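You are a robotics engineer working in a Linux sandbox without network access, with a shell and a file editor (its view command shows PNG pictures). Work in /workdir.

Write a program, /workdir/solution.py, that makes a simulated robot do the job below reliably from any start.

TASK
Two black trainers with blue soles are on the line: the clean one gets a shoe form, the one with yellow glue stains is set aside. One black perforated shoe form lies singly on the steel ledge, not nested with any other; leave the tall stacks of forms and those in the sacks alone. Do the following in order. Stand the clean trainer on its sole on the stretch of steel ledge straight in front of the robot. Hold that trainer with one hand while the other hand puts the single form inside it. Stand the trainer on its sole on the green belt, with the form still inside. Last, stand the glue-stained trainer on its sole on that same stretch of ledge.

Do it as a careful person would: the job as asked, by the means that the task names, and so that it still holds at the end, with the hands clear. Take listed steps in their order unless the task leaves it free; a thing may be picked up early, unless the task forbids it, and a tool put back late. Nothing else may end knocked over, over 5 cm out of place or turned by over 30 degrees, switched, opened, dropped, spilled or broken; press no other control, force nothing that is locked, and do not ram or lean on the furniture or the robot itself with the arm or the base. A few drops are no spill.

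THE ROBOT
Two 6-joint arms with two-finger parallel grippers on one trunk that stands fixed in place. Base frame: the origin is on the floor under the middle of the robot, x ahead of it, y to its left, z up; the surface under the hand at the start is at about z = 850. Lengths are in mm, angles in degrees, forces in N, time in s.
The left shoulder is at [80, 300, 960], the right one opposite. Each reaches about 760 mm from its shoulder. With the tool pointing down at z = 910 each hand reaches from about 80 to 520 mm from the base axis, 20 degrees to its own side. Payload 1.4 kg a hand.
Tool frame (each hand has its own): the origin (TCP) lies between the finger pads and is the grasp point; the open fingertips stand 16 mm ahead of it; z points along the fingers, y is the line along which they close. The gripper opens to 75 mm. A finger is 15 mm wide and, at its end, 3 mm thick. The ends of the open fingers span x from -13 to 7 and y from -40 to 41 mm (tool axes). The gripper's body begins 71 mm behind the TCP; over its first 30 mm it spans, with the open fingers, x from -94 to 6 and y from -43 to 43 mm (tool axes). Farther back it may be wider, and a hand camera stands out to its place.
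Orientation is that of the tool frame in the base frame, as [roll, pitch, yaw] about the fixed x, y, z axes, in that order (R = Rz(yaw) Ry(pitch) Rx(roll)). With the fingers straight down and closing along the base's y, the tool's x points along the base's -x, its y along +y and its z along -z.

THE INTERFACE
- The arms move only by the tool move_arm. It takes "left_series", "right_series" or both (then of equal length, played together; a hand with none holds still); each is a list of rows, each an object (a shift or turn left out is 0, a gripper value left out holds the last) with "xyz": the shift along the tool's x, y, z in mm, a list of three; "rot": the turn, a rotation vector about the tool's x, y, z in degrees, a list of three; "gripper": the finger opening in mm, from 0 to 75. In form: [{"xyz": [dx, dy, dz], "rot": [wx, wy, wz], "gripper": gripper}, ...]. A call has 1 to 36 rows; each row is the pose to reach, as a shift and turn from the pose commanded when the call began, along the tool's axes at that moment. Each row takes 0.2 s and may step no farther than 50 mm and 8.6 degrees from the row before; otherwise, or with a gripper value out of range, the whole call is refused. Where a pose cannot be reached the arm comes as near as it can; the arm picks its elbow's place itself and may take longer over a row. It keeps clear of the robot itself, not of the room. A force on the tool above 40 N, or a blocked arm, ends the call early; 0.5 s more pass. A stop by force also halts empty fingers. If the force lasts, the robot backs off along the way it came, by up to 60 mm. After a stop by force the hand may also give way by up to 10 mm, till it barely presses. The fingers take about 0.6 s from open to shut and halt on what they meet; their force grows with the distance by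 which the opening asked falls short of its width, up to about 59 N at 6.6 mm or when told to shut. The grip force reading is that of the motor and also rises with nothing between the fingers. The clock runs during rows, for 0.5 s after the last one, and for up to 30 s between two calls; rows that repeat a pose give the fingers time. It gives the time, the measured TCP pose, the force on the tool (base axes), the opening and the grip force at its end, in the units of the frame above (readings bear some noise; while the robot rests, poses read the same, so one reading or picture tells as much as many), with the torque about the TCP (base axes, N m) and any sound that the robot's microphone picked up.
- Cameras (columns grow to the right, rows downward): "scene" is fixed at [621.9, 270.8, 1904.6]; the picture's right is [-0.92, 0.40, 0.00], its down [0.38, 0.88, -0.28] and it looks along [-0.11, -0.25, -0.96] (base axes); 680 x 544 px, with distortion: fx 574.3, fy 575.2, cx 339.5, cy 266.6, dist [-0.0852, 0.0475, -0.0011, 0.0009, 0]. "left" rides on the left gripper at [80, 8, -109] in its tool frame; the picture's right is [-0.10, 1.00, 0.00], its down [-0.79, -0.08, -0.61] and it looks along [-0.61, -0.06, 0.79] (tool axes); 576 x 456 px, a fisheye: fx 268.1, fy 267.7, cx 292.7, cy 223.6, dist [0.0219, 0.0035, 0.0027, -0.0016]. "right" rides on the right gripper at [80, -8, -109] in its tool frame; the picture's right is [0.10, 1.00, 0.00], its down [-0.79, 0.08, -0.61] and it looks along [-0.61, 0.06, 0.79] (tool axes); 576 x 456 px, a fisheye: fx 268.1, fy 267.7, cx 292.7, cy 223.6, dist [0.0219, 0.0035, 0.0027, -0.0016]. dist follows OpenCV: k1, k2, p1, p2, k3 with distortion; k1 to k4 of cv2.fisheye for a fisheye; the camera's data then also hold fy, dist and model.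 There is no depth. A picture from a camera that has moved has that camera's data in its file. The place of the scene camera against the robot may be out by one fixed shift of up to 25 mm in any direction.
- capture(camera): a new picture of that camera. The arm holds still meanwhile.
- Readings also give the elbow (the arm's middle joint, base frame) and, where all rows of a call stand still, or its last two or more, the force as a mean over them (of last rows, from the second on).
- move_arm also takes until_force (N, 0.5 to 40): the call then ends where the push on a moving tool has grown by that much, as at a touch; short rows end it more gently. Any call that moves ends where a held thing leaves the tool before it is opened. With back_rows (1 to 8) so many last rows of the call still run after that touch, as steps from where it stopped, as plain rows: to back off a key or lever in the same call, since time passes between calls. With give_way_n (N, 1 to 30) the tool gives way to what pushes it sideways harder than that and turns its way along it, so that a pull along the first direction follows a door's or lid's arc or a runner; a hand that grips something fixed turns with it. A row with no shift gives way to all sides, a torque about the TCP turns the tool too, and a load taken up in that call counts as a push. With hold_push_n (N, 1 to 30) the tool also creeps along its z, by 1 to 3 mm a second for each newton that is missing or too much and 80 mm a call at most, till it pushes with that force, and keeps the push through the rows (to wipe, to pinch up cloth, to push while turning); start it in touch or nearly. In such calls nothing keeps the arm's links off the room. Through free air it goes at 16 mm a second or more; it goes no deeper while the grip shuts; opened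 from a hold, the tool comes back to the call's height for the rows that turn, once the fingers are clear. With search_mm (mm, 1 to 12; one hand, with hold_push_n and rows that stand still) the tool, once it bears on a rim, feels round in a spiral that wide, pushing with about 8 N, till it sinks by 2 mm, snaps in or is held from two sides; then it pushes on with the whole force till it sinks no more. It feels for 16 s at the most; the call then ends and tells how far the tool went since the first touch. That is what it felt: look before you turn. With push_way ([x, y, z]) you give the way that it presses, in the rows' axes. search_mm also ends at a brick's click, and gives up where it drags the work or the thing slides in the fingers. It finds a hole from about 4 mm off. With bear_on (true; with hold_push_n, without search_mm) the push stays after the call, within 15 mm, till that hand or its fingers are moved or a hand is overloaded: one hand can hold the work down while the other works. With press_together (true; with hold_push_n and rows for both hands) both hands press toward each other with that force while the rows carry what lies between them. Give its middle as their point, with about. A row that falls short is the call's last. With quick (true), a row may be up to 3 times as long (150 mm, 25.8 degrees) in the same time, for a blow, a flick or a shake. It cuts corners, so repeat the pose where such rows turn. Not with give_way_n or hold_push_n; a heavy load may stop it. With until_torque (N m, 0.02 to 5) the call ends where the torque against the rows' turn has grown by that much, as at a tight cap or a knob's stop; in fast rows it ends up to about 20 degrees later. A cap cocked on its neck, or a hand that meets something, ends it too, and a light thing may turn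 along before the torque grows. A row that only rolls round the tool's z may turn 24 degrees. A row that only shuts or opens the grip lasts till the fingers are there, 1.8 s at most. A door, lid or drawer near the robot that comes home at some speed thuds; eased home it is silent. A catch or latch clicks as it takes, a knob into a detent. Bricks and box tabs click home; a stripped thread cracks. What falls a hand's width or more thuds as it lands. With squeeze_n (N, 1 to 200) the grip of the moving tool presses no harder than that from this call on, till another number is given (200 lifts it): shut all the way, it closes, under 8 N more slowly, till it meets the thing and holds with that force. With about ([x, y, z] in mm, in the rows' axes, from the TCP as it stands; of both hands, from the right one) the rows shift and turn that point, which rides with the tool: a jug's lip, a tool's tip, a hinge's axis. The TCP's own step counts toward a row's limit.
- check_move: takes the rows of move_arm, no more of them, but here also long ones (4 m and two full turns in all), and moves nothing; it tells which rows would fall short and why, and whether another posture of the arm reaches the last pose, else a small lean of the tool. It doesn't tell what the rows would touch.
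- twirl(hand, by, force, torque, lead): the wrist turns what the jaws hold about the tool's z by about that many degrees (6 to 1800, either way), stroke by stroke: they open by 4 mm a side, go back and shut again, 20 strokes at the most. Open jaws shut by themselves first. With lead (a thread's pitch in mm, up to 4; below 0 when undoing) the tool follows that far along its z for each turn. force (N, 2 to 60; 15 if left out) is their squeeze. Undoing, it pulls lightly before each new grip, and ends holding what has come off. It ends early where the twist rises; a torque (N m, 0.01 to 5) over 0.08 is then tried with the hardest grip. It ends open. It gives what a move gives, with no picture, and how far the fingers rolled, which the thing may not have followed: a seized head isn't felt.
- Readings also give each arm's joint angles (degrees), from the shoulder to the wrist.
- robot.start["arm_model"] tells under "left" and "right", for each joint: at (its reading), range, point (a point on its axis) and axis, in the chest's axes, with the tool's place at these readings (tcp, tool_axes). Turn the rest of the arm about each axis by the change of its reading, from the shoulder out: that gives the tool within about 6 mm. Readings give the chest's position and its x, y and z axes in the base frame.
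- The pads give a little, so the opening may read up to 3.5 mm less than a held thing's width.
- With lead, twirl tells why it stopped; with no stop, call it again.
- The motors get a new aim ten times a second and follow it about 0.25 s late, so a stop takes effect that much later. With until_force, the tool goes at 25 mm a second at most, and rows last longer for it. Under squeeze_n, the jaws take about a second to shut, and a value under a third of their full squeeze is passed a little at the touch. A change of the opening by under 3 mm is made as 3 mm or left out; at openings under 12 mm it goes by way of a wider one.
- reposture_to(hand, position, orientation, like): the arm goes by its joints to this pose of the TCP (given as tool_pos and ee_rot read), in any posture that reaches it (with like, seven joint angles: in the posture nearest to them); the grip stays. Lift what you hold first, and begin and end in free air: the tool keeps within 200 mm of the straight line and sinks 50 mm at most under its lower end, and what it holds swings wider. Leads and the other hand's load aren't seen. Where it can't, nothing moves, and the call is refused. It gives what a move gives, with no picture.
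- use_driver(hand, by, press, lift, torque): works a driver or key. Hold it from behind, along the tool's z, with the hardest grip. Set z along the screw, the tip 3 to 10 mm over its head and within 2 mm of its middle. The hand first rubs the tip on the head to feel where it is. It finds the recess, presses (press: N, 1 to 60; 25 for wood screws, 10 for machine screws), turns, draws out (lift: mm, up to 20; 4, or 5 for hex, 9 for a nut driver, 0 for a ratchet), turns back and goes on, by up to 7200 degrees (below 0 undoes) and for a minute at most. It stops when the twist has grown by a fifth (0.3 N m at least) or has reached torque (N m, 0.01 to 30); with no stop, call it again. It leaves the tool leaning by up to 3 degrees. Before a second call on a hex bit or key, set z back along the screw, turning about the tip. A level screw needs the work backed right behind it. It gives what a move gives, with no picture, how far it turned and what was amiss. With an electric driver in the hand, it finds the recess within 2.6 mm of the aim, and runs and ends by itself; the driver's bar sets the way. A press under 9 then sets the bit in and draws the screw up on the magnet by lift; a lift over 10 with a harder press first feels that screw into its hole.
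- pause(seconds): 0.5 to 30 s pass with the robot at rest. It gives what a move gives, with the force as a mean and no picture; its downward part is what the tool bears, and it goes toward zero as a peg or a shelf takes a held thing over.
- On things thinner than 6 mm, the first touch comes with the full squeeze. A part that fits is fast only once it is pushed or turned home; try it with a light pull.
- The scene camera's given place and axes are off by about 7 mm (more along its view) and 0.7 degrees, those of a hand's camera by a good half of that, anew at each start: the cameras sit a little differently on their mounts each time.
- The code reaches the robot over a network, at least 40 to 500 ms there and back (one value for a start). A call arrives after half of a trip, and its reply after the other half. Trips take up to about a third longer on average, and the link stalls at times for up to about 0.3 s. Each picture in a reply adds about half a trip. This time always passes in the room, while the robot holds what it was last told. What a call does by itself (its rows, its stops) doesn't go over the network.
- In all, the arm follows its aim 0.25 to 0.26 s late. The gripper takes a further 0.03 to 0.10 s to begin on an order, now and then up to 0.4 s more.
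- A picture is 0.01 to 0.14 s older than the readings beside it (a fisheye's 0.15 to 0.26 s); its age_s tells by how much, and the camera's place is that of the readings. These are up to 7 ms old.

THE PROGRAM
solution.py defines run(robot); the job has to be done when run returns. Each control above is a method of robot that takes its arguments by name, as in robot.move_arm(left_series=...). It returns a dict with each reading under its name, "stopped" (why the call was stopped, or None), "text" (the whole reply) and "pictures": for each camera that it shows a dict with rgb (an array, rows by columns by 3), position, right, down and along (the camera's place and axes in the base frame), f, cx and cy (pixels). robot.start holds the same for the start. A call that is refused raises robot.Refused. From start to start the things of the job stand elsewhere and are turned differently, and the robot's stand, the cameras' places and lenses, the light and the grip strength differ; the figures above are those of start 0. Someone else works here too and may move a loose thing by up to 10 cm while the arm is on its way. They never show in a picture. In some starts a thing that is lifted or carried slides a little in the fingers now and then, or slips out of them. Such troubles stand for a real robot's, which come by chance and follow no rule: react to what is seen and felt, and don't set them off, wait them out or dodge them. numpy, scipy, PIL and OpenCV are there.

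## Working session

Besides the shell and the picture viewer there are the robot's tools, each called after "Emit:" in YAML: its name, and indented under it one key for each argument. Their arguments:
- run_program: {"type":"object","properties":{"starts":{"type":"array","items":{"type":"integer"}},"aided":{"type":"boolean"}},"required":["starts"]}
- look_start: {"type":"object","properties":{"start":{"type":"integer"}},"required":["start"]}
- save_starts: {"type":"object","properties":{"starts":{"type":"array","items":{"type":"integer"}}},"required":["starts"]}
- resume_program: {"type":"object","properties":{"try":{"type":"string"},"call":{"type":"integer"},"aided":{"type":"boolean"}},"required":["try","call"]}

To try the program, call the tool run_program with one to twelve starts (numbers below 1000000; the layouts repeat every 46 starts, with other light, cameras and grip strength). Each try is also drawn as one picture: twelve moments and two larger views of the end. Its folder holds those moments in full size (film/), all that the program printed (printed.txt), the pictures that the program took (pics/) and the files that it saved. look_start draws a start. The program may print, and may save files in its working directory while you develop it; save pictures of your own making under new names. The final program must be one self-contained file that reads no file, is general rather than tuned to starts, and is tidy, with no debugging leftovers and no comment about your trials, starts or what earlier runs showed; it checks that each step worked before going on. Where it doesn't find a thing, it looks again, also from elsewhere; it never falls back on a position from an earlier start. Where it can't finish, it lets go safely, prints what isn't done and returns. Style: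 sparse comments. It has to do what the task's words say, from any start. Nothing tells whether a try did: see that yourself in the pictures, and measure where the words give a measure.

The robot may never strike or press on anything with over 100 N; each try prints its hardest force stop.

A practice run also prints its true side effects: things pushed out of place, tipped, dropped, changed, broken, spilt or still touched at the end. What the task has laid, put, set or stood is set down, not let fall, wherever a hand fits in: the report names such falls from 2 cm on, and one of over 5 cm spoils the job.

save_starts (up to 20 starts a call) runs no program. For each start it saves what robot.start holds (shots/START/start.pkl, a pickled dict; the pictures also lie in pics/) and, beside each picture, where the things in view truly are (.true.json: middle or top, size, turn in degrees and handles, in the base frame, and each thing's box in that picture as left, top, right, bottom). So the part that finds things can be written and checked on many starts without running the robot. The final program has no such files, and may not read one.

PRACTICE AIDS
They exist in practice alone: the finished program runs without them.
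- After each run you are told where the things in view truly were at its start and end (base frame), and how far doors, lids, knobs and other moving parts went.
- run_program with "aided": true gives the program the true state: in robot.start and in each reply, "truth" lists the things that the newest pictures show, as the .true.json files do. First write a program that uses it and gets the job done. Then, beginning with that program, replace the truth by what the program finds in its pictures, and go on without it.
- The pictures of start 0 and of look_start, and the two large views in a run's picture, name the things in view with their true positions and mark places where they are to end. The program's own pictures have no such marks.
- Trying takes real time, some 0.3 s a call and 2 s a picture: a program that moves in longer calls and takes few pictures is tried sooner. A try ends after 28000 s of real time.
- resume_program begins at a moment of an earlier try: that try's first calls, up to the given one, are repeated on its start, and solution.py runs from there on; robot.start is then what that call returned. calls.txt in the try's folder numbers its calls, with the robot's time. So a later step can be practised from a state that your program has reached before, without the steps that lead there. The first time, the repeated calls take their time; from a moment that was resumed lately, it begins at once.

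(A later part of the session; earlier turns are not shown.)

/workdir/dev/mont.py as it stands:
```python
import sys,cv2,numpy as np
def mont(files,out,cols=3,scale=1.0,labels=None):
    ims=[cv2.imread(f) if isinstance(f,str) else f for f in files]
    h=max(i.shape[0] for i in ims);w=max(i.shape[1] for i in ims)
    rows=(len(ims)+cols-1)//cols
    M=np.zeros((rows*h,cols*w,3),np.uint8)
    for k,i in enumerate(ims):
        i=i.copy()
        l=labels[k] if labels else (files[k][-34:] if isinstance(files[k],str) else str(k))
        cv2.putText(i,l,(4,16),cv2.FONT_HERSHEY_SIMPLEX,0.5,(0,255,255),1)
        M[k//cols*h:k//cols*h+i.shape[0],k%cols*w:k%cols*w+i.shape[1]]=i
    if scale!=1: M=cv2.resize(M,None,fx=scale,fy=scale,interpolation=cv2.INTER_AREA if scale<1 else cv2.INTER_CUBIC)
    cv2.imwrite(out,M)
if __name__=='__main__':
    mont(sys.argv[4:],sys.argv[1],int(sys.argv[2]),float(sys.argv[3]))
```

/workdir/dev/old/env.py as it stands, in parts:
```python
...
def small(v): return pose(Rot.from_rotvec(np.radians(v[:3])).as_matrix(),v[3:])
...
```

```bash
cd /workdir; cat src/c_arm.py
```

```text
# ---------------------------------------------------------------- arms

HOME = np.array([0, -45, 125, 60, 0, 0.0])
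NARROW = 20.0
NO_LOAD = np.zeros((0, 4))


class Arm:
    def __init__(self, cell, hand):
        self.cell, self.hand = cell, hand
        self.aim = self.at()
        side = SIDE[hand]
        right, along = np.array([-0.097 * side, 0.995, -0.001]), np.array([-0.609, -0.060 * side, 0.791])
        axes = Rot.from_matrix(np.c_[right, np.cross(along, right), along]).as_matrix()
        self.mount = self.given_mount = pose(axes, [80, 7.9 * side, -109.4])
        self.mount_share = 0.0
        self.error = np.zeros(4)  # how the tool is really turned and raised against its readings
        self.working = None  # the name of the thing that the fingers are at, and the grasp
        self.held = None  # the tool's pose in the frame of a form that it has lifted

    def calibrate(self, picture):
        """Finds where the hand's camera really sits from how it sees the open fingers."""
        sigma = [0.4, 0.4, 0.4, 3, 3, 4]
        view = Camera(picture), OPEN_FINGERS, lambda x: inv(self.given_mount @ nudge(x))
        x, (share,) = refine([view], slide(view, np.zeros(6), sigma, 18)[0], sigma, centre=np.zeros(6))
        if share > max(self.mount_share, 0.6):
            self.mount, self.mount_share = self.given_mount @ nudge(x), share

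    def camera(self, calibrate=False):
        """A new picture with the tool's pose, and with the hand itself masked."""
        self.cell.reading = self.cell.robot.pause(seconds=0.5)
        picture = self.cell.robot.capture(camera=self.hand)["pictures"][self.hand]
        if calibrate:
            self.calibrate(picture)
        cam = Camera(picture)
        cam.tool = cam.T @ inv(self.given_mount)
        cam.T, cam.pivot = cam.tool @ self.mount, cam.tool[:3, 3]
        for points in finger_points(self.gap()):
            hide(cam, place(inv(self.mount), points), 4)
        cam.blind[305:, 150:440] = 1
        return cam

    def at(self):
        read = self.cell.reading
        R = Rot.from_euler("xyz", read[self.hand + "_ee_rot"], degrees=True).as_matrix()
        return pose(R, read[self.hand + "_tool_pos"])

    def here(self):
        """The commanded orientation at the measured place."""
        return pose(self.aim[:3, :3], self.at()[:3, 3])

    def gap(self):
        return self.cell.reading[self.hand + "_finger_gap"]

    def other(self):
        return next(arm for arm in self.cell.arms.values() if arm is not self)

    def holds(self):
        return self.working[1].gaps[0] < self.gap() < self.working[1].gaps[1]

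    def balls(self, q):
        return balls(self.hand, q, self.gap(), NO_LOAD if self.held is None else load("form", self.held))

    def joints(self):
        return inverse(self.hand, self.aim)[0]

    def corrected(self, T):
        """What the readings have to show for the tool to be at T."""
        return pose(nudge([*-self.error[:3], 0, 0, 0])[:3, :3] @ T[:3, :3], T[:3, 3] - [0, 0, self.error[3]])

    def play(self, path, opening=None, **options):
        """Moves through the poses, or as near to them as the joints go."""
        grip = {} if opening is None else {"gripper": float(opening)}
        path = attainable(self.hand, np.array(path))
        for part in np.array_split(path, (len(path) - 1) // 36 + 1):
            rows = [{"xyz": D[:3, 3].tolist(), "rot": turned(np.eye(4), D).tolist(), **grip}
                    for D in inv(self.aim) @ part]
            reply = self.cell.reading = self.cell.robot.move_arm(**{self.hand + "_series": rows}, **options)
            if reply["stopped"] or "out of reach" in reply["text"]:
                self.jump(attainable(self.hand, self.at()))
                raise Setback(f"the {self.hand} arm stopped: {reply['stopped'] or 'out of reach'}")
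            self.aim = part[-1]

    def line(self, T, step=20.0, opening=None):
        self.play(straight(self.aim, T, step), opening)

    def grip(self, opening, squeeze=200):
        self.play([self.aim], opening, squeeze_n=squeeze)

    def jump(self, T):
        """A short move by the joints, after which the commanded pose is exactly known."""
        turn = Rot.from_matrix(T[:3, :3]).as_euler("xyz", degrees=True)
        self.aim = self.at()
        self.cell.reading = self.cell.robot.reposture_to(
            hand=self.hand, position=T[:3, 3].tolist(), orientation=turn.tolist())
        self.aim = self.at() if self.cell.reading["stopped"] else T

    def sweep(self, corners, opening=None, step=30):
        self.play(rows_along(np.array([self.joints(), *corners]), lambda q: forward(self.hand, q)[0], step), opening)

    def goto(self, T, opening=None, skip=()):
        """Moves through free air to T with the fingers near together, and opens them there."""
        if self.held is None and self.gap() > 45:
            self.grip(NARROW)
        beside = self.other().balls(self.other().joints())

        def room(q):
            own = centres, radii = self.balls(q)
            above = (centres[..., 2] - TABLE - radii).min(-1)
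            return np.minimum.reduce([self.cell.world.room(own, skip), between(own, beside), above + 10])

        low, scale = np.maximum(LOW + 4, [-100, -60, 20, -90, -90, -120]), np.array([7, 6, 5, 3.5, 2.5, 1.5])
        for margin in 32, 18, 8:
            corners = route(self.joints(), inverse(self.hand, T)[0], room, low, HIGH - 4, scale, margin)
            if corners:
                break
        else:
            raise Setback(f"no free way for the {self.hand} arm")
        self.sweep(corners[1:], step=32 if self.held is None else 24)
        if opening:
            self.grip(opening)

    def short_of(self, T):
        """The way that is left to T, for the fingers or for the tip of the form in them."""
        point = [0, 0, 0, 1] if self.held is None else inv(self.held) @ [62.5, 0, 0, 1]
        return ((T - self.at()) @ point)[:3]

    def lead(self, most):
        return np.clip(self.short_of(self.aim), [-12, -12, -most], [12, 12, 40])

    def reach(self, T, step=12.0, tolerance=2.0, tries=3, axes=(1, 1, 1), most=12):
        """Leads the soft joints on until the readings show the tool at T. Returns what is left of the way."""
        for _ in range(tries):
            lead = self.lead(most)
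            self.line(shift(*lead) @ T, step)
            miss = self.short_of(T)
            if np.linalg.norm(miss * axes) < tolerance:
                break
            T = shift(*np.where(axes, 0, -miss)) @ T
        return miss

    def follow(self, path):
        """Moves through the poses, making up for the arm's sag on the way."""
        for part in np.array_split(np.array(path), (len(path) - 1) // 9 + 1):
            lead = self.lead(5) * [0, 0, 1]
            way = [self.aim, *(shift(*lead) @ part)]
            self.play(np.concatenate([straight(a, b, 45) for a, b in zip(way, way[1:])]))
```

```bash
cd /workdir; cat src/d_job.py; cat dev/hooks.py dev/mk.sh dev/lg dev/snap.py dev/res.py dev/s_ins.py dev/showlog.py
```

```text
# ---------------------------------------------------------------- the job

class Cell:
    def __init__(self, robot):
        self.robot, self.reading = robot, robot.start
        self.arms = {hand: Arm(self, hand) for hand in SIDE}
        self.world, self.scene_error, self.swings = None, np.zeros(6), cycle([20, 32, 10])
        self.set_aside = False

    def scene(self):
        cam = Camera(self.robot.capture(camera="scene")["pictures"]["scene"])
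        cam.T = cam.moved(self.scene_error)
        return cam

    def find(self, cams, known, names):
        """Looks for the named things with one camera after the other."""
        found, trainers = {}, []
        for cam in cams:
            for score, T in find_trainers(cam, [known[k] for k in known if k != "form"]):
                if score > 0.75 and len(trainers) < 2 and all(apart(T, other)[0] > 85 for other, _ in trainers):
                    trainers.append((T, yellow_share(cam, T)))
            if "form" in names and "form" not in found:
                found.update(("form", T) for score, T in find_forms(cam, [T for T, _ in trainers])[:1] if score > 1.32)
            if len(trainers) == 2:
                def fit(order):
                    moved = sum(apart(known[k], T)[0] for k, (T, _) in zip(MESH, order) if k in known)
                    return 100 * (order[1][1] - order[0][1]) - moved / 200
                found.update((k, T) for k, (T, _) in zip(MESH, max(trainers, trainers[::-1], key=fit)))
            if len(found) == len(names):
                return found
        raise Setback("did not find: " + ", ".join(k for k in names if k not in found))

    def overview(self):
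        """Pictures of the workplace from the scene camera and from both raised hands, each time a little aside."""
        swing = next(self.swings)
        for arm in self.arms.values():
            arm.sweep([[-swing * SIDE[arm.hand], -30, 88, 82, 0, 0]])
            arm.grip(75)
        hands = [arm.camera(calibrate=True) for arm in self.arms.values()]
        for arm in self.arms.values():
            arm.sweep([HOME], NARROW)
        return [self.scene(), *hands]

    def survey(self):
        for arm in self.arms.values():
            if arm.hand in self.robot.start["pictures"]:
                arm.calibrate(self.robot.start["pictures"][arm.hand])
            arm.grip(NARROW)
            q = arm.joints()
            arm.jump(forward(arm.hand, q + [0, -12, 8, 0, 0, 0])[0])
            arm.sweep([[q[0], -35, 110, 62, 0, 0]])
        scene, *hands = cams = self.overview()
        things, self.scene_error, hands = align(scene, hands, self.find(cams, {}, MESH))
        ledge = find_ledge(scene)
        self.world = World(things, ledge, find_stacks([scene, *hands], ledge))

    def home(self):
        for arm in self.arms.values():
            if np.abs(arm.joints() - HOME).max() > 2:
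                arm.goto(forward(arm.hand, HOME)[0])

    def review(self):
        """Takes the arms out of the way and sees where everything is now."""
        self.home()
        known = self.world.things
        try:
            things = self.find([self.scene()], known, list(known))
        except Setback:
            things = self.find(self.overview(), known, list(known))
        self.world.update(things)

    def look(self, arm, name, first=False):
        """Finds the thing anew with the hand's camera, and with it the error of the arm's readings."""
        cam, S = arm.camera(), self.world.things[name]
        if arm.held is not None:
            self.in_hand(arm, cam)
            hide(cam, place(inv(arm.held @ arm.mount), FORM.points[::5]), 5)
        model = lambda x: inv(cam.moved([*x[:3], 0, 0, x[3]])) @ shift(x[4], x[5]) @ S @ spin(Z, x[6])
        view, x = (cam, MESH[name], model), np.r_[np.zeros(4) if first else arm.error, 0, 0, 0]
        sigma, radius = np.array([3, 3, 3, 6, 12, 12, 2.5]) * (1 if first else 0.5), 48 if first else 24
        starts = [x, slide(view, x, sigma, radius)[0], slide(view, x, sigma * [4, 4, 4, 1, 1, 1, 1], radius)[0]]
        x, (share,) = max((refine([view], start, sigma, centre=x) for start in starts), key=lambda fit: fit[1][0])
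        self.seen = cam, model(x), share, x
        if first and (share < 0.4 or np.hypot(x[4], x[5]) > 26) or share < 0.25:
            raise Setback(f"the {name} is not where it was")
        if first or share > (0.65 if name == "form" else 0.4):
            arm.error = x[:4]
            self.world.things[name] = shift(x[4], x[5]) @ S @ spin(Z, x[6])

    def in_hand(self, arm, cam):
        """Sees how the form sits in the fingers."""
        sigma = [2, 6, 4, 6, 1.5, 5]
        view = cam, FORM, lambda x: inv(arm.held @ arm.mount) @ nudge(x)
        starts = np.zeros(6), slide(view, np.zeros(6), sigma, 30)[0]
        x, (share,) = max((refine([view], x, sigma, centre=np.zeros(6)) for x in starts), key=lambda fit: fit[1][0])
        self.in_hand_seen = share, x
        if share > 0.6:
            arm.held = inv(nudge(x)) @ arm.held
        distance, angle = apart(arm.held, arm.working[1].T)
        if distance > 22 or angle > 18:
            raise Setback("the form has slid in the fingers")

    def take(self, arm, name, grasp):
        things = self.world.things
        self.world.tried[name].append((arm.hand, grasp))
        arm.goto(things[name] @ grasp.poses[0], grasp.opening)
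        self.look(arm, name, first=True)
        arm.working = name, grasp
        for _ in range(2):
            arm.reach(arm.corrected(things[name] @ grasp.poses[1]), tolerance=3)
            self.look(arm, name)
            if apart(arm.corrected(things[name] @ grasp.poses[1]), arm.at())[0] < 6:
                break
        for _ in range(2):
            T = arm.corrected(things[name] @ grasp.T)
            if grasp.kind == "form":
                arm.reach(shift(z=-2) @ T, 8, axes=(1, 1, 0), tries=2, most=7)
            else:
                arm.reach(T, 8)
            self.look(arm, name)
            if apart(arm.corrected(things[name] @ grasp.T), arm.at())[0] < 4.5 + (grasp.kind == "form"):
                break
        arm.grip(0, grasp.squeeze)
        arm.grip(0, grasp.squeeze)
        self.check_hold(arm)

    def check_hold(self, arm):
        if not arm.holds():
            raise Setback(f"the {arm.hand} hand has no hold on the {arm.working[0]}")

    def let_go(self, arm):
        _, grasp = arm.working
        arm.held = None
        arm.grip(grasp.opening)
        S = arm.here() @ inv(grasp.T)
        arm.reach(S @ grasp.poses[1], 10, 6, 2)
        arm.reach(S @ grasp.poses[0], 16, tries=1)
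        arm.working = None

    def move(self, name, hand, grasp, goal):
        """Carries or drags a thing to the goal, lets go of it and looks where it stands."""
        arm, world = self.arms[hand], self.world
        self.take(arm, name, grasp)
        start, taken = world.things[name], arm.here()
        G = inv(start) @ taken
        path = world.way(hand, name, G, start, goal, (grasp.lift * grasp.carries, grasp.lift))
        if not path:
            raise Setback(f"no free way for the {name}")
        self.set_aside = self.set_aside and name != "clean"
        try:
            if grasp.carries:
                arm.reach(shift(z=grasp.lift) @ taken, 12, 7, axes=(0, 0, 1))
                self.check_hold(arm)
            arm.follow(path)
            self.check_hold(arm)
            arm.reach(path[-1], tolerance=5, tries=2)
        finally:
            P = arm.here() @ inv(G)
            world.things[name] = stand(*P[:2, 3], heading(P))
            if arm.holds():
                arm.reach(shift(z=-2) @ world.things[name] @ G, 8, 3, axes=(0, 0, 1), most=6)
        self.let_go(arm)
        self.review()

    def put_in(self, hand, fill, hold):
        arm, things = self.arms[hand], self.world.things
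        self.take(arm.other(), "clean", hold)
        self.take(arm, "form", fill)
        taken = arm.here()
        arm.held = inv(things["form"]) @ taken
        try:
            arm.reach(shift(z=40) @ arm.at(), 12, tries=1)
            self.check_hold(arm)
            self.in_hand(arm, arm.camera())
            arm.grip(0)
            arm.goto(things["clean"] @ ABOVE @ arm.held, skip=["form"])
            self.lift_tongue(arm)
            self.check_hold(arm.other())
        except Setback:
            if arm.holds():
                self.put_back(arm, taken)
            raise
        self.insert(arm)

    def put_back(self, arm, taken):
        arm.line(shift(z=max(TABLE + 190 - arm.at()[2, 3], 10)) @ arm.aim)
        arm.goto(shift(z=45) @ taken, skip=["form"])
        arm.grip(0, 15)
        arm.held = None
        arm.reach(taken, 8, 3, most=6)

    def form_to(self, arm, step):
        return arm.corrected(self.world.things["clean"] @ step @ arm.held)

    def lift_tongue(self, arm):
        """Brings the form's tip under the tongue."""
        self.look(arm, "clean", first=True)
        for further in 0, 4, -4:
            for step in DOWN:
                arm.reach(self.form_to(arm, step), 8, 2.5, most=6)
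                self.check_hold(arm)
                self.look(arm, "clean")
            lead = shift(*arm.lead(0))
            way = [arm.aim] + [lead @ self.form_to(arm, shift(further) @ step) for step in LIFT]
            arm.play(np.concatenate([straight(a, b, 6) for a, b in zip(way, way[1:])]))
            self.check_hold(arm)
            if label_on_form(arm.camera(), inv(arm.held @ arm.mount)):
                return
            arm.reach(self.form_to(arm, DOWN[0]), 8, tries=1)
        raise Setback("could not lift the tongue")

    def insert(self, arm):
        things = self.world.things
        for i, step in enumerate(UNDER):
            arm.reach(self.form_to(arm, step), 8, tries=1, most=5)
        self.dev("under", arm)
        pitch = np.clip(np.degrees(np.arccos(-arm.held[2, 2])) + 55, 58, 68)
        arm.grip(75)
        arm.held = None
        del things["form"]
        arm.reach(shift(z=30) @ arm.here() @ shift(z=-20), tries=1)
        arm.working = None
        self.push_home(arm, pitch)
        self.let_go(arm.other())
        self.review()

    def push_home(self, arm, pitch):
        """Slides the form that lies in the trainer on toward the toe."""
        tips = lambda x, z: arm.corrected(self.world.things["clean"] @ tool(x, 0, z, 180, pitch) @ shift(z=-16))
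        arm.grip(0)
        arm.reach(tips(-65, 115), tries=1)
        self.look(arm, "clean")
        for above, down, ahead, out in STROKES:
            arm.reach(tips(*above), 10, 2.5)
            self.look(arm, "clean")
            arm.reach(tips(*down), 6, 2, 2, axes=(1, 1, 0), most=4)
            self.dev("down", arm)
            arm.line(shift(*arm.lead(8) * [0, 0, 1]) @ tips(*ahead), 6)
            self.dev("ahead", arm)
            arm.reach(tips(*out), 10, tries=1, most=0)
        arm.reach(tips(-55, 125), 14, tries=1)
        self.look(arm, "clean")
        arm.grip(NARROW)

    def recover(self):
        for arm in sorted(self.arms.values(), key=lambda arm: not arm.working or arm.working[0] != "form"):
            if arm.working:
                self.let_go(arm)
        if self.world:
            self.review()

    def to_do(self):
        """What is left of the job, in its order."""
        world = self.world
        left = ["stand the clean trainer on the ledge and put the form in", "stand the clean trainer on the belt",
                "stand the stained trainer on the ledge"]
        if not world or "form" in world.things:
            return left
        if world.on_belt("clean", world.things["clean"]) < 3:
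            return left[1:]
        return left[2:] if not self.set_aside or world.on_ledge("stained", world.things["stained"]) < 0 else []

    def step(self):
        left = len(self.to_do())
        if not self.world:
            self.survey()
        elif left == 3:
            name, plan = self.world.staging()
            self.move(name, *plan) if name else self.put_in(*plan)
        elif left == 2:
            self.move("clean", *self.world.to_belt())
        else:
            self.move("stained", *self.world.to_ledge())
            self.set_aside = True

    def work(self):
        shaken, setbacks = False, 0
        for _ in range(32):
            try:
                if shaken:
                    self.recover()
                shaken = False
                if not self.to_do() or setbacks > 11:
                    break
                self.step()
            except (Setback, ValueError, self.robot.Refused) as trouble:
                print("Setback:", trouble)
                shaken, setbacks = True, setbacks + 1
                if setbacks > 13:
                    break
        for words in self.to_do():
            print("Not done:", words)


def run(robot):
    Cell(robot).work()


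# ======== dev hooks (not in the final file)
import pickle, signal, time, traceback, functools
np.set_printoptions(precision=1, suppress=True, linewidth=200)
TIMES, SNAPS = {}, {}
LOG, OUT, STATE = [], [], {"said": {}, "true": {}, "calls": 0}


def say(*a):
    OUT.append("%4.0f %3d " % (STATE.get("t", 0), STATE["calls"]) + " ".join(map(str, a)))


def fmt(T):
    return "%.0f,%.0f,%.0f" % (*T[:2, 3], heading(T))


def desc(g):
    z = g.T[:3, 2]
    return f"{g.kind}{np.degrees(np.arctan2(z[1], z[0])):.0f}/{np.degrees(np.arcsin(-z[2])):.0f}"


def note(truth):
    out, true, said = [], STATE["true"], STATE["said"]
    for x in truth:
        if x["name"] == "steel ledge":
            STATE["ledge"] = x["top"][:2]
    yl = STATE.get("ledge", [0, 0])[1]
    for x in truth:
        n = x["name"]
        if n in ("trainer", "glue-stained trainer") or n == "shoe form" and -350 < x["centre"][1] - yl < 310:
            k = {"t": "clean", "g": "stained", "s": "form"}[n[0]]
            true[k] = stand(*x["centre"][:2], x["yaw"] + 90, x["foot_top_z"][0])
            c = x["centre"]
            if k == "form" and "clean" in true and apart(true[k], true["clean"])[0] < 170:
                c = ["in", *np.round(place(inv(true["clean"]), [c])[0])]
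            line = f"{k} {' '.join(map(str, c))} h{wrap(x['yaw'] + 90)} t{x['tilt']} z{x['foot_top_z'][0]}"
            if said.get(k) != line:
                out.append(line)
            said[k] = line
    for x in truth:
        n = x["name"]
        if "tongue" in n or "dial" in n:
            k = min((k for k in true if k != "form"), key=lambda k: np.linalg.norm(true[k][:2, 3] - x["centre"][:2]), default="?")
            if said.get((n, k)) is not None and abs(said[n, k] - x["now"]) > 1.5 or (n, k) not in said:
                out.append(f"{k[0]}.{n[-4:]} {x['now']}")
                said[n, k] = x["now"]
    if out:
        say("    TRUE", " | ".join(out).replace(".0", ""))


class Proxy:
    def __init__(self, robot):
        self.robot, self.start, self.Refused = robot, robot.start, robot.Refused

    def __getattr__(self, name):
        def call(**kw):
            STATE["calls"] += 1
            t0 = time.time()
            try:
                r = getattr(self.robot, name)(**kw)
                TIMES[name] = TIMES.get(name, 0) + time.time() - t0
            except self.Refused as e:
                say("REFUSED", name, str(e)[:200])
                raise
            STATE["t"] = r.get("time_s", STATE.get("t", 0))
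            if r.get("stopped"):
                say("STOPPED", r["stopped"])
            if name == "capture":
                LOG.append([STATE.get("tag", ""), kw["camera"], dict(r)])
                note(r.get("truth") or [])
            elif "sound" in r and r["sound"]:
                say("SOUND", r["sound"])
            return r
        return call


def hook(cls, name, before=None, after=None):
    inner = getattr(cls, name)

    def outer(self, *a, **kw):
        if before:
            before(self, *a, **kw)
        result = None
        try:
            result = inner(self, *a, **kw)
            return result
        except Setback as e:
            if not getattr(e, "said", 0):
                e.said = 1
                say("SETBACK", e)
            raise
        finally:
            if after:
                after(self, result, *a, **kw)
    setattr(cls, name, outer)


def errors(self, *a):
    if self.world:
        say("  world", " | ".join(f"{k} {fmt(T)}" for k, T in self.world.things.items()))


def surveyed(self, *a):
    if self.world:
        w = self.world
        say("survey ledge", w.ledge, w.right, w.left, STATE.get("ledge"), (align.shares * 100).astype(int), [round(a.mount_share, 2) for a in self.arms.values()])
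        errors(self)
        STATE["stacks"] = (w.to_stacks < 0)


def looked(self, result, arm, name=None, *a, **kw):
    if getattr(self, "seen", None) is None:
        return
    (cam, T, share, x), self.seen = self.seen, None
    name = name if isinstance(name, str) else "form"
    LOG[-1][0] = f"{name} {share:.2f}"
    LOG[-1][2]["fit"] = (name, T, cam.blind)
    G = inv(arm.mount @ T)
    say(f"  look#{len(LOG) - 1} {name} {share:.2f}", x, "tcp", G[:3, 3], "lead", np.round(arm.aim[:3, 3] - arm.at()[:3, 3]))


def state(arm):
    r, h = arm.cell.reading, arm.hand
    return f"{h[0]} lead {np.round(arm.aim[:3, 3] - arm.at()[:3, 3])} F {np.round(r[h + '_contact_force'])} gap {arm.gap()}"


def dev(self, tag, arm, cams=("scene",)):
    STATE["tag"] = tag
    say("  " + tag, state(arm))
    for cam in cams if "truth" in self.robot.start else ():
        self.robot.capture(camera=cam)
    STATE["tag"] = ""


hook(Cell, "overview", before=lambda self: say("OVERVIEW"))
Cell.dev = lambda self, tag, arm: dev(self, tag, arm, (arm.hand,))
hook(Cell, "survey", after=surveyed)
hook(Cell, "review", after=errors)
hook(Cell, "look", after=looked)
hook(Cell, "in_hand", after=lambda self, r, arm, cam: say("  inhand %.2f" % self.in_hand_seen[0], self.in_hand_seen[1], arm.held[:3, 3]))
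hook(Cell, "lift_tongue", after=lambda self, r, arm: say("  label", getattr(label_on_form, "area", None)))
hook(Cell, "move", before=lambda self, name, hand, g, goal: say("MOVE", name, hand, desc(g), fmt(goal), "%.1f" % self.world.total))
hook(Cell, "put_in", before=lambda self, hand, f, h: say("FILL", hand, desc(f), desc(h)))
hook(Cell, "take", after=lambda self, r, arm, *a: say("  taken", state(arm)))
hook(Cell, "let_go", before=lambda self, arm: dev(self, "letgo", arm, ()))
hook(Arm, "follow", after=lambda self, r, *a: dev(self.cell, "followed", self))
hook(Arm, "goto")
hook(World, "next_move")


def plain(x):
    if isinstance(x, Grasp):
        return "grasp", next(i for i, g in enumerate(ALL_GRASPS) if g is x)
    if isinstance(x, Arm):
        return "arm", x.hand
    if isinstance(x, (tuple, list)):
        return "seq", [plain(v) for v in x]
    return "raw", x


def rich(cell, x):
    kind, v = x
    return ALL_GRASPS[v] if kind == "grasp" else cell.arms[v] if kind == "arm" else tuple(rich(cell, u) for u in v) if kind == "seq" else v


ALL_GRASPS = [g for group in (TRAINER_GRASPS, FORM_GRASPS, HOLDS, FILLS) for g in group]


def snapshot(method):
    def take(cell, *args):
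        if not cell.world:
            return
        keep = lambda o, *drop: {k: plain(v) for k, v in vars(o).items() if k not in drop}
        SNAPS[STATE["calls"]] = pickle.dumps(dict(
            method=method, args=plain(args), state=STATE, world={k: v for k, v in vars(cell.world).items() if k != "tried"},
            cell=keep(cell, "robot", "reading", "arms", "world", "seen", "swings"),
            reading={k: v for k, v in cell.reading.items() if k not in ("pictures", "truth")},
            arms={h: keep(a, "cell") for h, a in cell.arms.items()}))
        say("SNAP", method)
    return take


def restore(robot, blob):
    s = pickle.loads(blob)
    start, robot.start = robot.start, s["reading"]
    cell = Cell(robot)
    robot.start = {**start, **({"truth": []} if AIDED else {})}
    STATE.update(s["state"])
    cell.world = World.__new__(World)
    vars(cell.world).update(s["world"], tried={k: [] for k in MESH})
    vars(cell).update({k: rich(cell, v) for k, v in s["cell"].items()})
    for h, a in cell.arms.items():
        vars(a).update({k: rich(cell, v) for k, v in s["arms"][h].items()})
    return cell, s["method"], rich(cell, s["args"])


for m in "lift_tongue", "insert", "put_in", "move":
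    hook(Cell, m, before=snapshot(m))
STOP_AFTER, AIDED = None, True


class Enough(BaseException):
    pass


def stop_after(name):
    def stop(*a, **kw):
        raise Enough
    hook(Cell, name, after=stop)


real_run = run


def run(robot):
    def late(*a):
        raise TimeoutError("watchdog")
    signal.signal(signal.SIGALRM, late); signal.alarm(3000)
    t = time.time()
    try:
        note(robot.start.get("truth") or [])
        real_run(Proxy(robot))
    except Enough:
        pass
    except BaseException:
        say(traceback.format_exc())
        print(traceback.format_exc()[-600:])
    print("real s", round(time.time() - t), "calls", STATE["calls"], {k: round(v) for k, v in TIMES.items()})
    pickle.dump(SNAPS, open("snaps.pkl", "wb"))
    open("log.txt", "w").write("\n".join(OUT) + "\n")
    pickle.dump(LOG, open("log.pkl", "wb"))
    pickle.dump(STATE, open("state.pkl", "wb"))
#!/bin/sh
cd /workdir; cat src/*.py $* > solution.py; python -c "import solution"
#!/bin/sh
# dev/lg RUN [from-pattern]
sed -n "/${2:-.}/,\$p" /workdir/runs/$1/log.txt | cut -c1-230 | sed 's/\. / /g; s/\.\]/]/g; s/  */ /g; s/\[ /[/g'
exec(open('/workdir/dev/env.py').read())
exec(open('/workdir/dev/hooks.py').read().split("for m in \"lift")[0].split("def hook")[0]);src=open('/workdir/dev/hooks.py').read();exec(src[src.index("def plain"):src.index("for m in \"lift")]);AIDED=False
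class Fake:
    start={};Refused=KeyError
def snap(run,call):
    return restore(Fake(),pickle.load(open(f'/workdir/runs/{run}/snaps.pkl','rb'))[call])
"""python dev/res.py RUN CALL [extra.py]: builds solution.py that resumes at that snapshot"""
import sys,pickle,base64,zlib,subprocess
run,call=sys.argv[1],int(sys.argv[2])
blob=base64.b64encode(zlib.compress(pickle.load(open(f'/workdir/runs/{run}/snaps.pkl','rb'))[call])).decode()
open('/workdir/dev/_res.py','w').write(f'''
import base64, zlib
def real_run(robot):
    cell, method, args = restore(robot, zlib.decompress(base64.b64decode("{blob}")))
    try:
        getattr(cell, method)(*args)
    except Setback as e:
        print("Setback", e)
        cell.recover()
    cell.work()
''')
subprocess.run(['/workdir/dev/mk.sh','dev/hooks.py','dev/_res.py',*sys.argv[3:]])
stop_after("insert")
exec(open('/workdir/dev/env.py').read())
L=pickle.load(open(sys.argv[1]+'/log.pkl','rb'))
idx=eval(sys.argv[2]) if len(sys.argv)>2 else range(len(L))
cols=int(sys.argv[3]) if len(sys.argv)>3 else 3
sc=float(sys.argv[4]) if len(sys.argv)>4 else 1
ims=[];lab=[]
for i in idx:
    tag,c,r=L[i];cam=Camera(r['pictures'][c]);items=[]
    if 'fit' in r and len(sys.argv)<6:
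        k,T,cam.blind=r['fit'];items=[(MESH[k],T)]
    im=overlay(cam,items,1,g=0.55);ims.append(im[:330,40:540] if c!='scene' else cv2.resize(im,(500,330)));lab.append(f'{i} {c} {tag}')
mont(ims,'/workdir/view/a.png',cols,sc,lab)
```

```bash
cd /workdir
dev/lg 021_start0 FILL | head -90; cat dev/t_ins.py; cat dev/env.py
```

```text
 227 172 FILL left form-0/80 tab0/24
 238 176 look#31 clean 0.61 [0.9 -3.9 0 2.5 -2.2 4.4 -0.3] tcp [-181.3 -3.6 118.7] lead [-0 3 -1]
 240 179 look#32 clean 0.63 [1 -4 0.3 2 0.1 -1.1 -0.2] tcp [-150.3 1.8 108.5] lead [2 2 -3]
 244 183 look#33 clean 0.76 [2 -3.7 0.2 1.5 0.3 0 0 ] tcp [-132.7 1.1 98.9] lead [0 2 -3]
 246 185 taken r lead [0 2 -3] F [1 -0 1] gap 13.9
 252 189 TRUE clean 377 74 905 h87 t0 z850 | form in 121 -114 19 h-90 t0 z850
 252 189 look#34 form 0.97 [2.1 -2.7 -0.9 0.3 -0.8 -2.4 0.7] tcp [-26.1 -0.1 74.6] lead [1 -2 -2]
 257 194 look#35 form 0.89 [1.6 -3.2 -1.1 -0.9 1.8 2.4 0.1] tcp [-19.1 -4.1 33.6] lead [0 0 4]
 260 199 look#36 form 0.86 [1.7 -3.4 -1.1 -0.7 0.2 0.2 -0 ] tcp [-21.9 -2.2 36.6] lead [-1 2 -4]
 263 202 look#37 form 0.82 [1.6 -3.3 -1 -0.5 0.5 0.5 -0.1] tcp [-21.6 -0.5 19.3] lead [-2 2 -9]
 265 204 taken l lead [-1 2 -8] F [-0 0 3] gap 66.1
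 268 207 TRUE form in 121 -110 43 h-89 t1 z873
 268 207 inhand 0.95 [-1.2 -0.5 0.6 0 -1.5 0.3] [-22.2 0.3 19.3]
 281 210 SNAP lift_tongue
 282 212 TRUE form in -31 -5 182 h89 t38 z975
 282 212 inhand 0.90 [0.2 1.9 1.3 0 -0.7 0.4] [-22.8 1.6 18.1]
 282 212 look#39 clean 0.93 [-0.7 -5.5 -0.8 4.1 -2.8 -2 0.4] tcp [-42.1 -3.4 193.6] lead [-2 1 5]
 286 216 TRUE form in -70 1 170 h90 t47 z960
 286 216 inhand 0.76 [0.8 -6.8 -1.6 -0.8 0.7 -1.8] [-19.5 0.6 22.3]
 286 216 look#40 clean 0.84 [-1.5 -6.2 -0.7 5.8 1.3 2.1 0.1] tcp [-81.1 3.4 187 ] lead [-3 -1 3]
 290 219 TRUE form in -65 4 119 h92 t51 z907
 290 219 inhand 0.71 [0.4 3.8 -0 0.2 0.2 -1.7] [-21.3 0.6 22.7]
 290 219 look#41 clean 0.65 [-1.8 -6.3 -0.9 3.3 1.2 -3.4 0.2] tcp [-71.5 4.5 134.5] lead [-1 0 4]
 294 224 TRUE form in -60 -0 102 h92 t48 z891
 294 224 inhand 0.53 [-0.5 2.3 1.3 -0.5 0.8 -2.1] [-21.3 0.6 22.7]
 294 224 look#42 clean 0.72 [-0.7 -6.5 -0.8 4.7 -0.2 8.3 -0.1] tcp [-75.5 0.6 117.6] lead [-0 1 -5]
 299 227 TRUE form in -58 1 125 h89 t33 z923 | c.ngue 17.3
 299 227 label 656
 299 227 SNAP insert
 303 230 under l lead [-0 19 -18] F [4 -4 7] gap 65.5
 303 231 TRUE clean 376 78 906 h88 t1 z850 | form in -10 1 88 h90 t73 z872 | c.ngue -60.2
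 310 237 TRUE clean 377 77 905 h87 t0 z850 | form in -45 -1 85 h83 t44 z876 | c.ngue -49.7
 310 237 look#45 clean 0.61 [-1.3 -5.3 -1.3 3.6 -3.9 -0.2 0.2] tcp [-45.1 -3 138.2] lead [0 -12 -5]
 315 242 TRUE clean 377 75 906 h87 t0 z850 | form in -48 -4 83 h80 t42 z873
 315 242 look#46 clean 0.61 [-1.3 -5.5 -1.1 6.8 0 -2.2 -0.1] tcp [-50.3 -3.4 134.2] lead [-15 -31 -48]
 319 244 down l lead [-17 -32 -12] F [-2 11 2] gap 0.0
 319 245 TRUE clean 377 73 906 h87 t1 z849 | form in -47 -3 84 h81 t41 z874
 322 246 ahead l lead [-24 -2 -37] F [1 4 13] gap 0.0
 322 247 TRUE form in -47 -3 81 h79 t47 z867 | c.ngue -41.3
 328 253 TRUE clean 377 73 906 h88 t1 z849 | form in -48 -3 84 h79 t42 z873 | c.ngue -47.8
 328 253 look#49 clean 0.67 [-1.3 -5.9 -1.2 6.4 -1.6 -2.1 0 ] tcp [-36.9 -19.2 107.5] lead [-32 -38 -27]
 332 255 down l lead [-32 -39 -9] F [-1 13 1] gap 0.0
 332 256 TRUE clean 376 72 906 h88 t1 z849 | form in -50 -4 84 h74 t45 z871 | c.ngue -36.3
 335 257 ahead l lead [-29 -2 -40] F [2 4 14] gap 0.0
 335 258 TRUE form in -52 -5 82 h65 t49 z865 | c.ngue -34.1
 339 262 TRUE clean 375 72 906 h88 t1 z849 | form in -62 3 93 h34 t41 z885 | c.ngue -21.7
 339 262 look#52 clean 0.58 [-1.2 -5.8 -1.7 3.7 0.8 1 0.4] tcp [-48.6 2.9 127.3] lead [-11 -3 -1]
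 340 263 letgo r lead [0 4 -3] F [-1 -2 1] gap 13.9
 353 270 TRUE clean 378 70 905 h85 t0 z850 | form in -59 1 83 h23 t52 z871
 353 270 world clean 380,71,86 | stained 815,-118,-100
 353 270 SNAP move
 353 270 MOVE clean right wall0/45 457,135,30 3.0
 363 274 TRUE clean 376 71 905 h86 t0 z850 | form in -49 -0 84 h23 t56 z867 | c.ngue -23.6
 363 274 look#54 clean 0.70 [1.1 -2.9 1.7 1.8 -4.3 0.4 -1.4] tcp [-80.6 19.8 130 ] lead [-11 4 -9]
 367 279 TRUE clean 374 72 907 h86 t2 z850 | form in -28 -2 85 h30 t72 z861 | c.ngue -43.4
 367 279 look#55 clean 0.65 [0.9 -1.4 1.5 1.9 -4.9 0.1 -0.1] tcp [-51.9 9.8 117.6] lead [-34 -9 -28]
 371 284 TRUE clean 372 72 908 h86 t4 z849 | form in -26 -1 87 h29 t72 z862
 371 284 look#56 clean 0.64 [1 0.3 1.3 0.9 -4.4 1.1 -0 ] tcp [-50.5 9.6 117.5] lead [-35 -4 -29]
 373 285 STOPPED stopped in row 4 (right hand): the held thing left the tool; the commanded pose is now the measured one
 374 286 SETBACK the right arm stopped: stopped in row 4 (right hand): the held thing left the tool; the commanded pose is now the measured one
 374 286 taken r lead [-0 1 0] F [2 1 1] gap 33.8
 374 286 letgo r lead [-0 1 0] F [2 1 1] gap 33.8
 381 292 TRUE clean 375 72 905 h86 t0 z850 | form in -33 -7 60 h69 t131 z845
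 381 292 world clean 378,73,87 | stained 815,-118,-100
 381 292 SNAP move
 381 292 MOVE clean left dial-155/25 657,75,90 3.5
 389 296 TRUE c.ngue -37.1
 389 296 look#58 clean 0.64 [3.1 -2.3 0.8 7.1 -6.2 -0.2 -0.1] tcp [99.4 18 119.7] lead [-1 -0 -1]
 392 299 look#59 clean 0.49 [2.6 -4.2 0.9 7.7 2.8 1.7 -0.1] tcp [61.7 9.4 104.4] lead [-2 -1 -3]
 396 304 look#60 clean 0.45 [2.4 -4.9 0.9 8.3 2.1 1.2 -0.1] tcp [46.4 1.3 88.4] lead [-7 5 -15]
 400 309 look#61 clean 0.48 [3 -5 -0.4 7.5 1.4 0.7 0.8] tcp [51.3 2.2 87.6] lead [-5 7 -16]
 403 311 taken l lead [-6 6 -17] F [0 0 5] gap 25.1
 410 314 followed l lead [6 6 0] F [-4 1 -0] gap 24.3
 410 315 TRUE clean 651 63 905 h95 t3 z847 | form in -33 -7 63 h78 t131 z846 | c.dial 15.1
 413 318 letgo l lead [-1 -4 13] F [6 -0 -2] gap 23.9
 424 324 TRUE clean 666 85 903 h100 t0 z848 | form in -34 -7 60 h83 t131 z843
 424 324 world clean 670,89,101 | stained 815,-118,-100
 424 324 SNAP move
 424 324 MOVE stained right dial105/11 577,-165,-120 4.8
 435 328 TRUE s.dial 0 | s.ngue -21.4
 435 328 look#64 stained 0.73 [-3.4 -0.8 1.7 4.5 -0.4 -2.2 -1.1] tcp [62.7 -66.9 119.6] lead [3 -3 -3]
 439 332 look#65 stained 0.61 [-4.9 -0.4 0.6 5.8 1.2 -5.3 1 ] tcp [49.5 -24.6 104.2] lead [0 -3 -6]
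 443 337 look#66 stained 0.43 [-4.9 -0.9 1 4.6 0.6 2.5 -0.3] tcp [52.9 -6.2 84.8] lead [-1 1 -10]
 446 339 taken r lead [-0 -3 -9] F [-8 -1 0] gap 25.8
 455 343 followed r lead [-1 -2 3] F [6 2 -2] gap 25.6
 455 344 TRUE stained 572 -163 905 h-120 t1 z847
 459 348 letgo r lead [1 -1 -2] F [0 2 3] gap 25.6
 467 353 TRUE stained 569 -163 905 h-120 t1 z847
 467 353 world clean 670,89,101 | stained 574,-162,-120
 467 353 SNAP move
exec(open('/workdir/dev/env.py').read())
xs=np.array([-62.3, -50.0, -32.0, -12.0, 10.0, 32.0, 48.0, 58.0, 62.5]);hs=np.array([37.5, 39.5, 38.3, 34.6, 28.3, 19.2, 9.8, 6.3, 3.3])
xf=np.linspace(62.5,-62.3,500);hf=CubicSpline(xs,hs)(xf)
piv=np.array([26,74.]);R=57
def info(n,z,s,gx=-20,gp=90):
    T=nose(n,z,s);P=place(T,np.c_[xf,0*xf,hf])[:,[0,2]];d=P-piv;r=np.hypot(*d.T);a=np.degrees(np.arctan2(d[:,1],-d[:,0]))
    m=(r<R)&(d[:,0]<0)
    tip=place(T,[(gx,0,1)])[0];cam=(T@form_grasp(gx,180,gp).T@shift(80,0,-109))[:3,3]
    heel=z+(n+96)*np.tan(np.radians(s))
    out=f'{n:4.0f} {z:3.0f} {s:3.0f} finger z {tip[2]:3.0f} heel {heel:3.0f} cam {cam[0]:3.0f},{cam[2]:3.0f} pivot gap {r.min():3.0f}'
    if m.any():
        i=np.flatnonzero(m)[np.argmax(a[m])];t=P[min(i+2,499)]-P[max(i-2,0)];nrm=np.degrees(np.arctan2(-t[0],t[1]))
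        out+=f' theta {a[i]:4.0f} r {r[i]:3.0f} s {62.5-xf[i]:3.0f} margin {nrm+a[i]:3.0f}'
    return out
for p in eval(sys.argv[1]): print(info(*p))
import sys,pickle,json,glob,os
sys.path.insert(0,'/workdir/dev')
exec(''.join(open(f).read() for f in sorted(glob.glob('/workdir/src/*.py'))))
from mont import mont
from cam import start,truth
np.set_printoptions(precision=1,suppress=True,linewidth=170)
def overlay(cam,items,s=2,crop=None,g=0.6):
    im=cv2.resize((255*(cam.rgb[...,::-1]/255.)**g).astype(np.uint8),None,fx=s,fy=s,interpolation=cv2.INTER_CUBIC)
    pts=[]
    for mesh,T in items:
        e,n,cue,sg,l=mesh.outline(cam,T);uv=(cam.pixels(place(T,mesh.points))+0.5)*s-0.5;pts.append(uv)
        for (a,b),c in zip(mesh.edges[e],cue): cv2.line(im,tuple(np.int32(uv[a]*16)),tuple(np.int32(uv[b]*16)),{1:(0,0,255),2:(0,255,255),3:(255,0,255)}[c],1,cv2.LINE_AA,4)
    if crop:
        uv=np.concatenate(pts);c=(np.clip(uv.min(0),0,2000)+np.minimum(uv.max(0),im.shape[1::-1]))/2;im=cv2.getRectSubPix(im,crop,tuple(map(float,c)))
    return im
def rp(r,h): return pose(Rot.from_euler("xyz", r[h + "_ee_rot"], degrees=True).as_matrix(), r[h + "_tool_pos"])
STARTS=[s for s in range(60) if os.path.exists(f'/workdir/shots/{s}/start.pkl')]
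```

```bash
cd /workdir; for r in 020_start20 020_start23 020_start30 021_start14 021_start25 021_start7 021_start17; do echo == $r; dev/lg $r "FILL" | grep -E "FILL|ngue|label|under|SETBACK" | head -22 | cut -c1-150; done; cat dev/mont.py
```

```text
== 020_start20
 165 107 FILL right form-0/80 tab0/24
 248 165 TRUE clean 389 -110 905 h-91 t0 z850 | form in -66 -1 109 h-90 t31 z909 | c.ngue -6.7
 250 167 TRUE clean 389 -111 905 h-91 t0 z850 | form in -63 -2 118 h-90 t25 z924 | c.ngue 15.1
 252 169 TRUE form in -55 -4 128 h-90 t23 z935 | c.ngue 34.7
 253 170 under 0 r lead [0 -3 5] F [9 7 2] gap 65.0
 253 171 TRUE form in -46 -4 112 h-90 t22 z921 | c.ngue 32.2
 255 172 under 1 r lead [1 -3 5] F [7 5 3] gap 65.0
 255 173 TRUE form in -35 -3 110 h-91 t24 z917 | c.ngue 40.4
 257 174 under 2 r lead [-0 -3 3] F [2 2 1] gap 65.0
 257 175 TRUE form in -13 -0 95 h-91 t29 z898 | c.ngue 55.2
 259 176 under 3 r lead [-0 -10 1] F [6 4 0] gap 65.0
 259 177 TRUE form in -5 -1 88 h-90 t32 z888 | c.ngue 60
 260 179 TRUE form in -24 -0 41 h-96 t0 z872 | c.ngue -13
== 020_start23
 162 113 FILL right form180/90 tab0/24
 230 171 TRUE form in -46 3 106 h-88 t37 z903 | c.ngue 18.2
 231 173 TRUE clean 382 -64 905 h-89 t0 z850 | form in -45 4 118 h-88 t32 z919 | c.ngue 29.3
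 232 175 TRUE form in -41 3 130 h-88 t30 z932 | c.ngue 43
 233 176 under 0 r lead [-1 -0 1] F [6 5 3] gap 65.3
 233 177 TRUE form in -41 3 120 h-88 t30 z922 | c.ngue 36.8
 234 178 under 1 r lead [1 -0 3] F [-1 0 -2] gap 65.3
 236 180 under 2 r lead [1 -0 4] F [7 3 1] gap 65.3
 236 181 TRUE form in -11 0 95 h-88 t37 z891 | c.ngue 50.1
 237 182 under 3 r lead [1 -5 1] F [-1 2 -1] gap 65.3
 237 183 TRUE form in -3 1 89 h-87 t40 z884 | c.ngue 60
 238 185 TRUE form in -31 -1 42 h-86 t0 z872 | c.ngue -12.9
== 020_start30
 213 140 FILL right form180/90 tab0/24
 280 196 TRUE form in -61 -1 111 h-87 t36 z909 | c.ngue -1.5
 282 198 TRUE form in -60 0 123 h-88 t31 z924 | c.ngue 16.4
 283 200 TRUE form in -52 2 133 h-88 t27 z937 | c.ngue 35
 284 201 under 0 r lead [1 -2 2] F [7 4 3] gap 65.9
 284 202 TRUE form in -50 -0 118 h-88 t27 z922 | c.ngue 27.5
 285 203 under 1 r lead [0 -1 5] F [5 4 2] gap 65.9
 285 204 TRUE form in -40 1 111 h-89 t28 z914 | c.ngue 30.2
 287 205 under 2 r lead [1 -1 4] F [2 2 0] gap 65.9
 287 206 TRUE form in -20 -1 98 h-88 t34 z896 | c.ngue 41.3
 288 207 under 3 r lead [1 -3 4] F [5 2 1] gap 65.9
 288 208 TRUE form in -7 0 88 h-88 t36 z885 | c.ngue 48.8
 290 210 TRUE form in -33 -1 41 h-87 t0 z872 | c.ngue -13
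== 021_start14
 165 115 FILL left form180/90 tab0/24
 233 160 SNAP lift_tongue
 255 179 TRUE clean 380 278 905 h88 t0 z850 | form in -39 -1 118 h90 t35 z916 | c.ngue 33.3
 255 179 label 1134
 260 182 under l lead [-0 5 -4] F [-0 -3 2] gap 63.8
 260 183 TRUE form in 1 -2 84 h89 t44 z876 | c.ngue 56
 267 189 TRUE form in -31 -1 42 h94 t0 z872 | c.ngue -13
 344 243 TRUE clean 437 199 947 h46 t7 z877 | form in -32 -2 58 h50 t7 z908 | c.ngue -14.8
 416 286 TRUE s.ngue -21.4 | s.dial 0
 456 314 TRUE s.ngue -19.5
== 021_start25
 198 139 FILL right form180/90 tab0/24
 251 172 SNAP lift_tongue
 262 183 TRUE clean 436 -150 905 h-89 t0 z850 | form in -51 -0 117 h-88 t50 z907 | c.ngue -26.3
 266 187 TRUE form in -46 1 100 h-88 t50 z889 | c.ngue -45.6
 270 190 TRUE form in -40 -0 123 h-88 t34 z921 | c.ngue -21.8
 284 203 TRUE form in -47 2 99 h-89 t50 z889 | c.ngue -44.3
 290 206 TRUE form in -37 1 126 h-89 t32 z926 | c.ngue -21.8
 303 219 TRUE form in -46 -1 99 h-90 t49 z889 | c.ngue -45
 308 222 TRUE form in -43 5 129 h-90 t34 z927 | c.ngue -21.8
 311 223 SETBACK could not lift the tongue
 311 223 label 0
 349 241 FILL right form-0/80 tab0/24
 400 272 SNAP lift_tongue
 417 289 TRUE form in -55 -1 104 h-90 t44 z896 | c.ngue -36.4
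 422 292 TRUE form in -47 -1 128 h-90 t27 z931 | c.ngue -21.8
 436 305 TRUE form in -54 -0 103 h-92 t46 z893 | c.ngue -37.3
 442 308 TRUE form in -46 1 132 h-90 t25 z936 | c.ngue -21.8
 457 322 TRUE form in -57 -0 105 h-91 t43 z897 | c.ngue -34.4
 462 325 TRUE form in -42 -2 120 h-90 t29 z921 | c.ngue -21.8
 465 326 SETBACK could not lift the tongue
 465 326 label 129
 504 344 FILL right form180/90 tab0/24
== 021_start7
 154 100 FILL right form180/90 tab0/24
 214 139 SNAP lift_tongue
 226 151 TRUE form in -49 0 96 h-91 t50 z886 | c.ngue -29.2
 231 154 TRUE clean 390 -155 905 h-91 t0 z850 | form in -54 1 132 h-89 t35 z929 | c.ngue 25.1
 231 154 label 899
 236 157 under r lead [5 -22 -11] F [-2 5 1] gap 65.6
 236 158 TRUE clean 390 -161 907 h-91 t1 z850 | form in -17 1 88 h-87 t63 z872 | c.ngue -62
 243 164 TRUE clean 391 -158 905 h-91 t0 z850 | form in -46 2 80 h-83 t42 z871 | c.ngue -48.7
 249 169 TRUE clean 392 -152 910 h-91 t3 z847 | form in -46 2 85 h-85 t37 z877 | c.ngue -52.6
 264 180 TRUE clean 396 -151 908 h-90 t2 z848 | form in -43 2 79 h-84 t38 z872 | c.ngue -56.3
 272 185 TRUE clean 397 -150 908 h-90 t2 z848 | c.ngue -58.3
 304 200 TRUE form in -42 2 78 h-82 t43 z870 | c.ngue -54.1
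 307 203 TRUE form in -27 -1 86 h-90 t62 z869 | c.ngue -52.5
 312 208 TRUE form in -25 -1 60 h-93 t132 z849 | c.ngue -39
 347 229 TRUE c.ngue -41.3
 364 242 TRUE clean 763 7 905 h-6 t2 z845 | form in -37 7 64 h9 t134 z845 | c.ngue -39.6
 390 256 TRUE s.dial 0 | s.ngue -21.4
 399 265 TRUE s.ngue -16.6
 405 270 TRUE s.ngue -19.6
 437 291 SETBACK the stained is not where it was
 514 351 TRUE stained 422 -52 936 h-111 t4 z872 | s.ngue -17.9
== 021_start17
 344 174 FILL left form-0/80 tab0/24
 425 213 SNAP lift_tongue
 451 231 TRUE form in -57 -5 128 h88 t29 z929 | c.ngue 24.4
 451 231 label 662
 457 234 under l lead [-5 21 -11] F [3 -4 3] gap 65.8
 457 235 TRUE clean 382 83 906 h91 t1 z850 | form in -22 -3 87 h87 t65 z870 | c.ngue -54.8
 461 237 SETBACK the left arm stopped: out of reach
 507 260 SETBACK did not find: form
 535 272 SETBACK did not find: form
 566 284 SETBACK did not find: form
 594 296 SETBACK did not find: form
 624 308 SETBACK did not find: form
 654 320 SETBACK did not find: form
 684 332 SETBACK did not find: form
 713 344 SETBACK did not find: form
 742 356 SETBACK did not find: form
 771 368 SETBACK did not find: form
 799 380 SETBACK did not find: form
 829 392 SETBACK did not find: form
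import sys,cv2,numpy as np
def mont(files,out,cols=3,scale=1.0,labels=None):
    ims=[cv2.imread(f) if isinstance(f,str) else f for f in files]
    h=max(i.shape[0] for i in ims);w=max(i.shape[1] for i in ims)
    rows=(len(ims)+cols-1)//cols
    M=np.zeros((rows*h,cols*w,3),np.uint8)
    for k,i in enumerate(ims):
        i=i.copy()
        l=labels[k] if labels else (files[k][-34:] if isinstance(files[k],str) else str(k))
        cv2.putText(i,l,(4,16),cv2.FONT_HERSHEY_SIMPLEX,0.5,(0,255,255),1)
        M[k//cols*h:k//cols*h+i.shape[0],k%cols*w:k%cols*w+i.shape[1]]=i
    if scale!=1: M=cv2.resize(M,None,fx=scale,fy=scale,interpolation=cv2.INTER_AREA if scale<1 else cv2.INTER_CUBIC)
    cv2.imwrite(out,M)
if __name__=='__main__':
    mont(sys.argv[4:],sys.argv[1],int(sys.argv[2]),float(sys.argv[3]))
```

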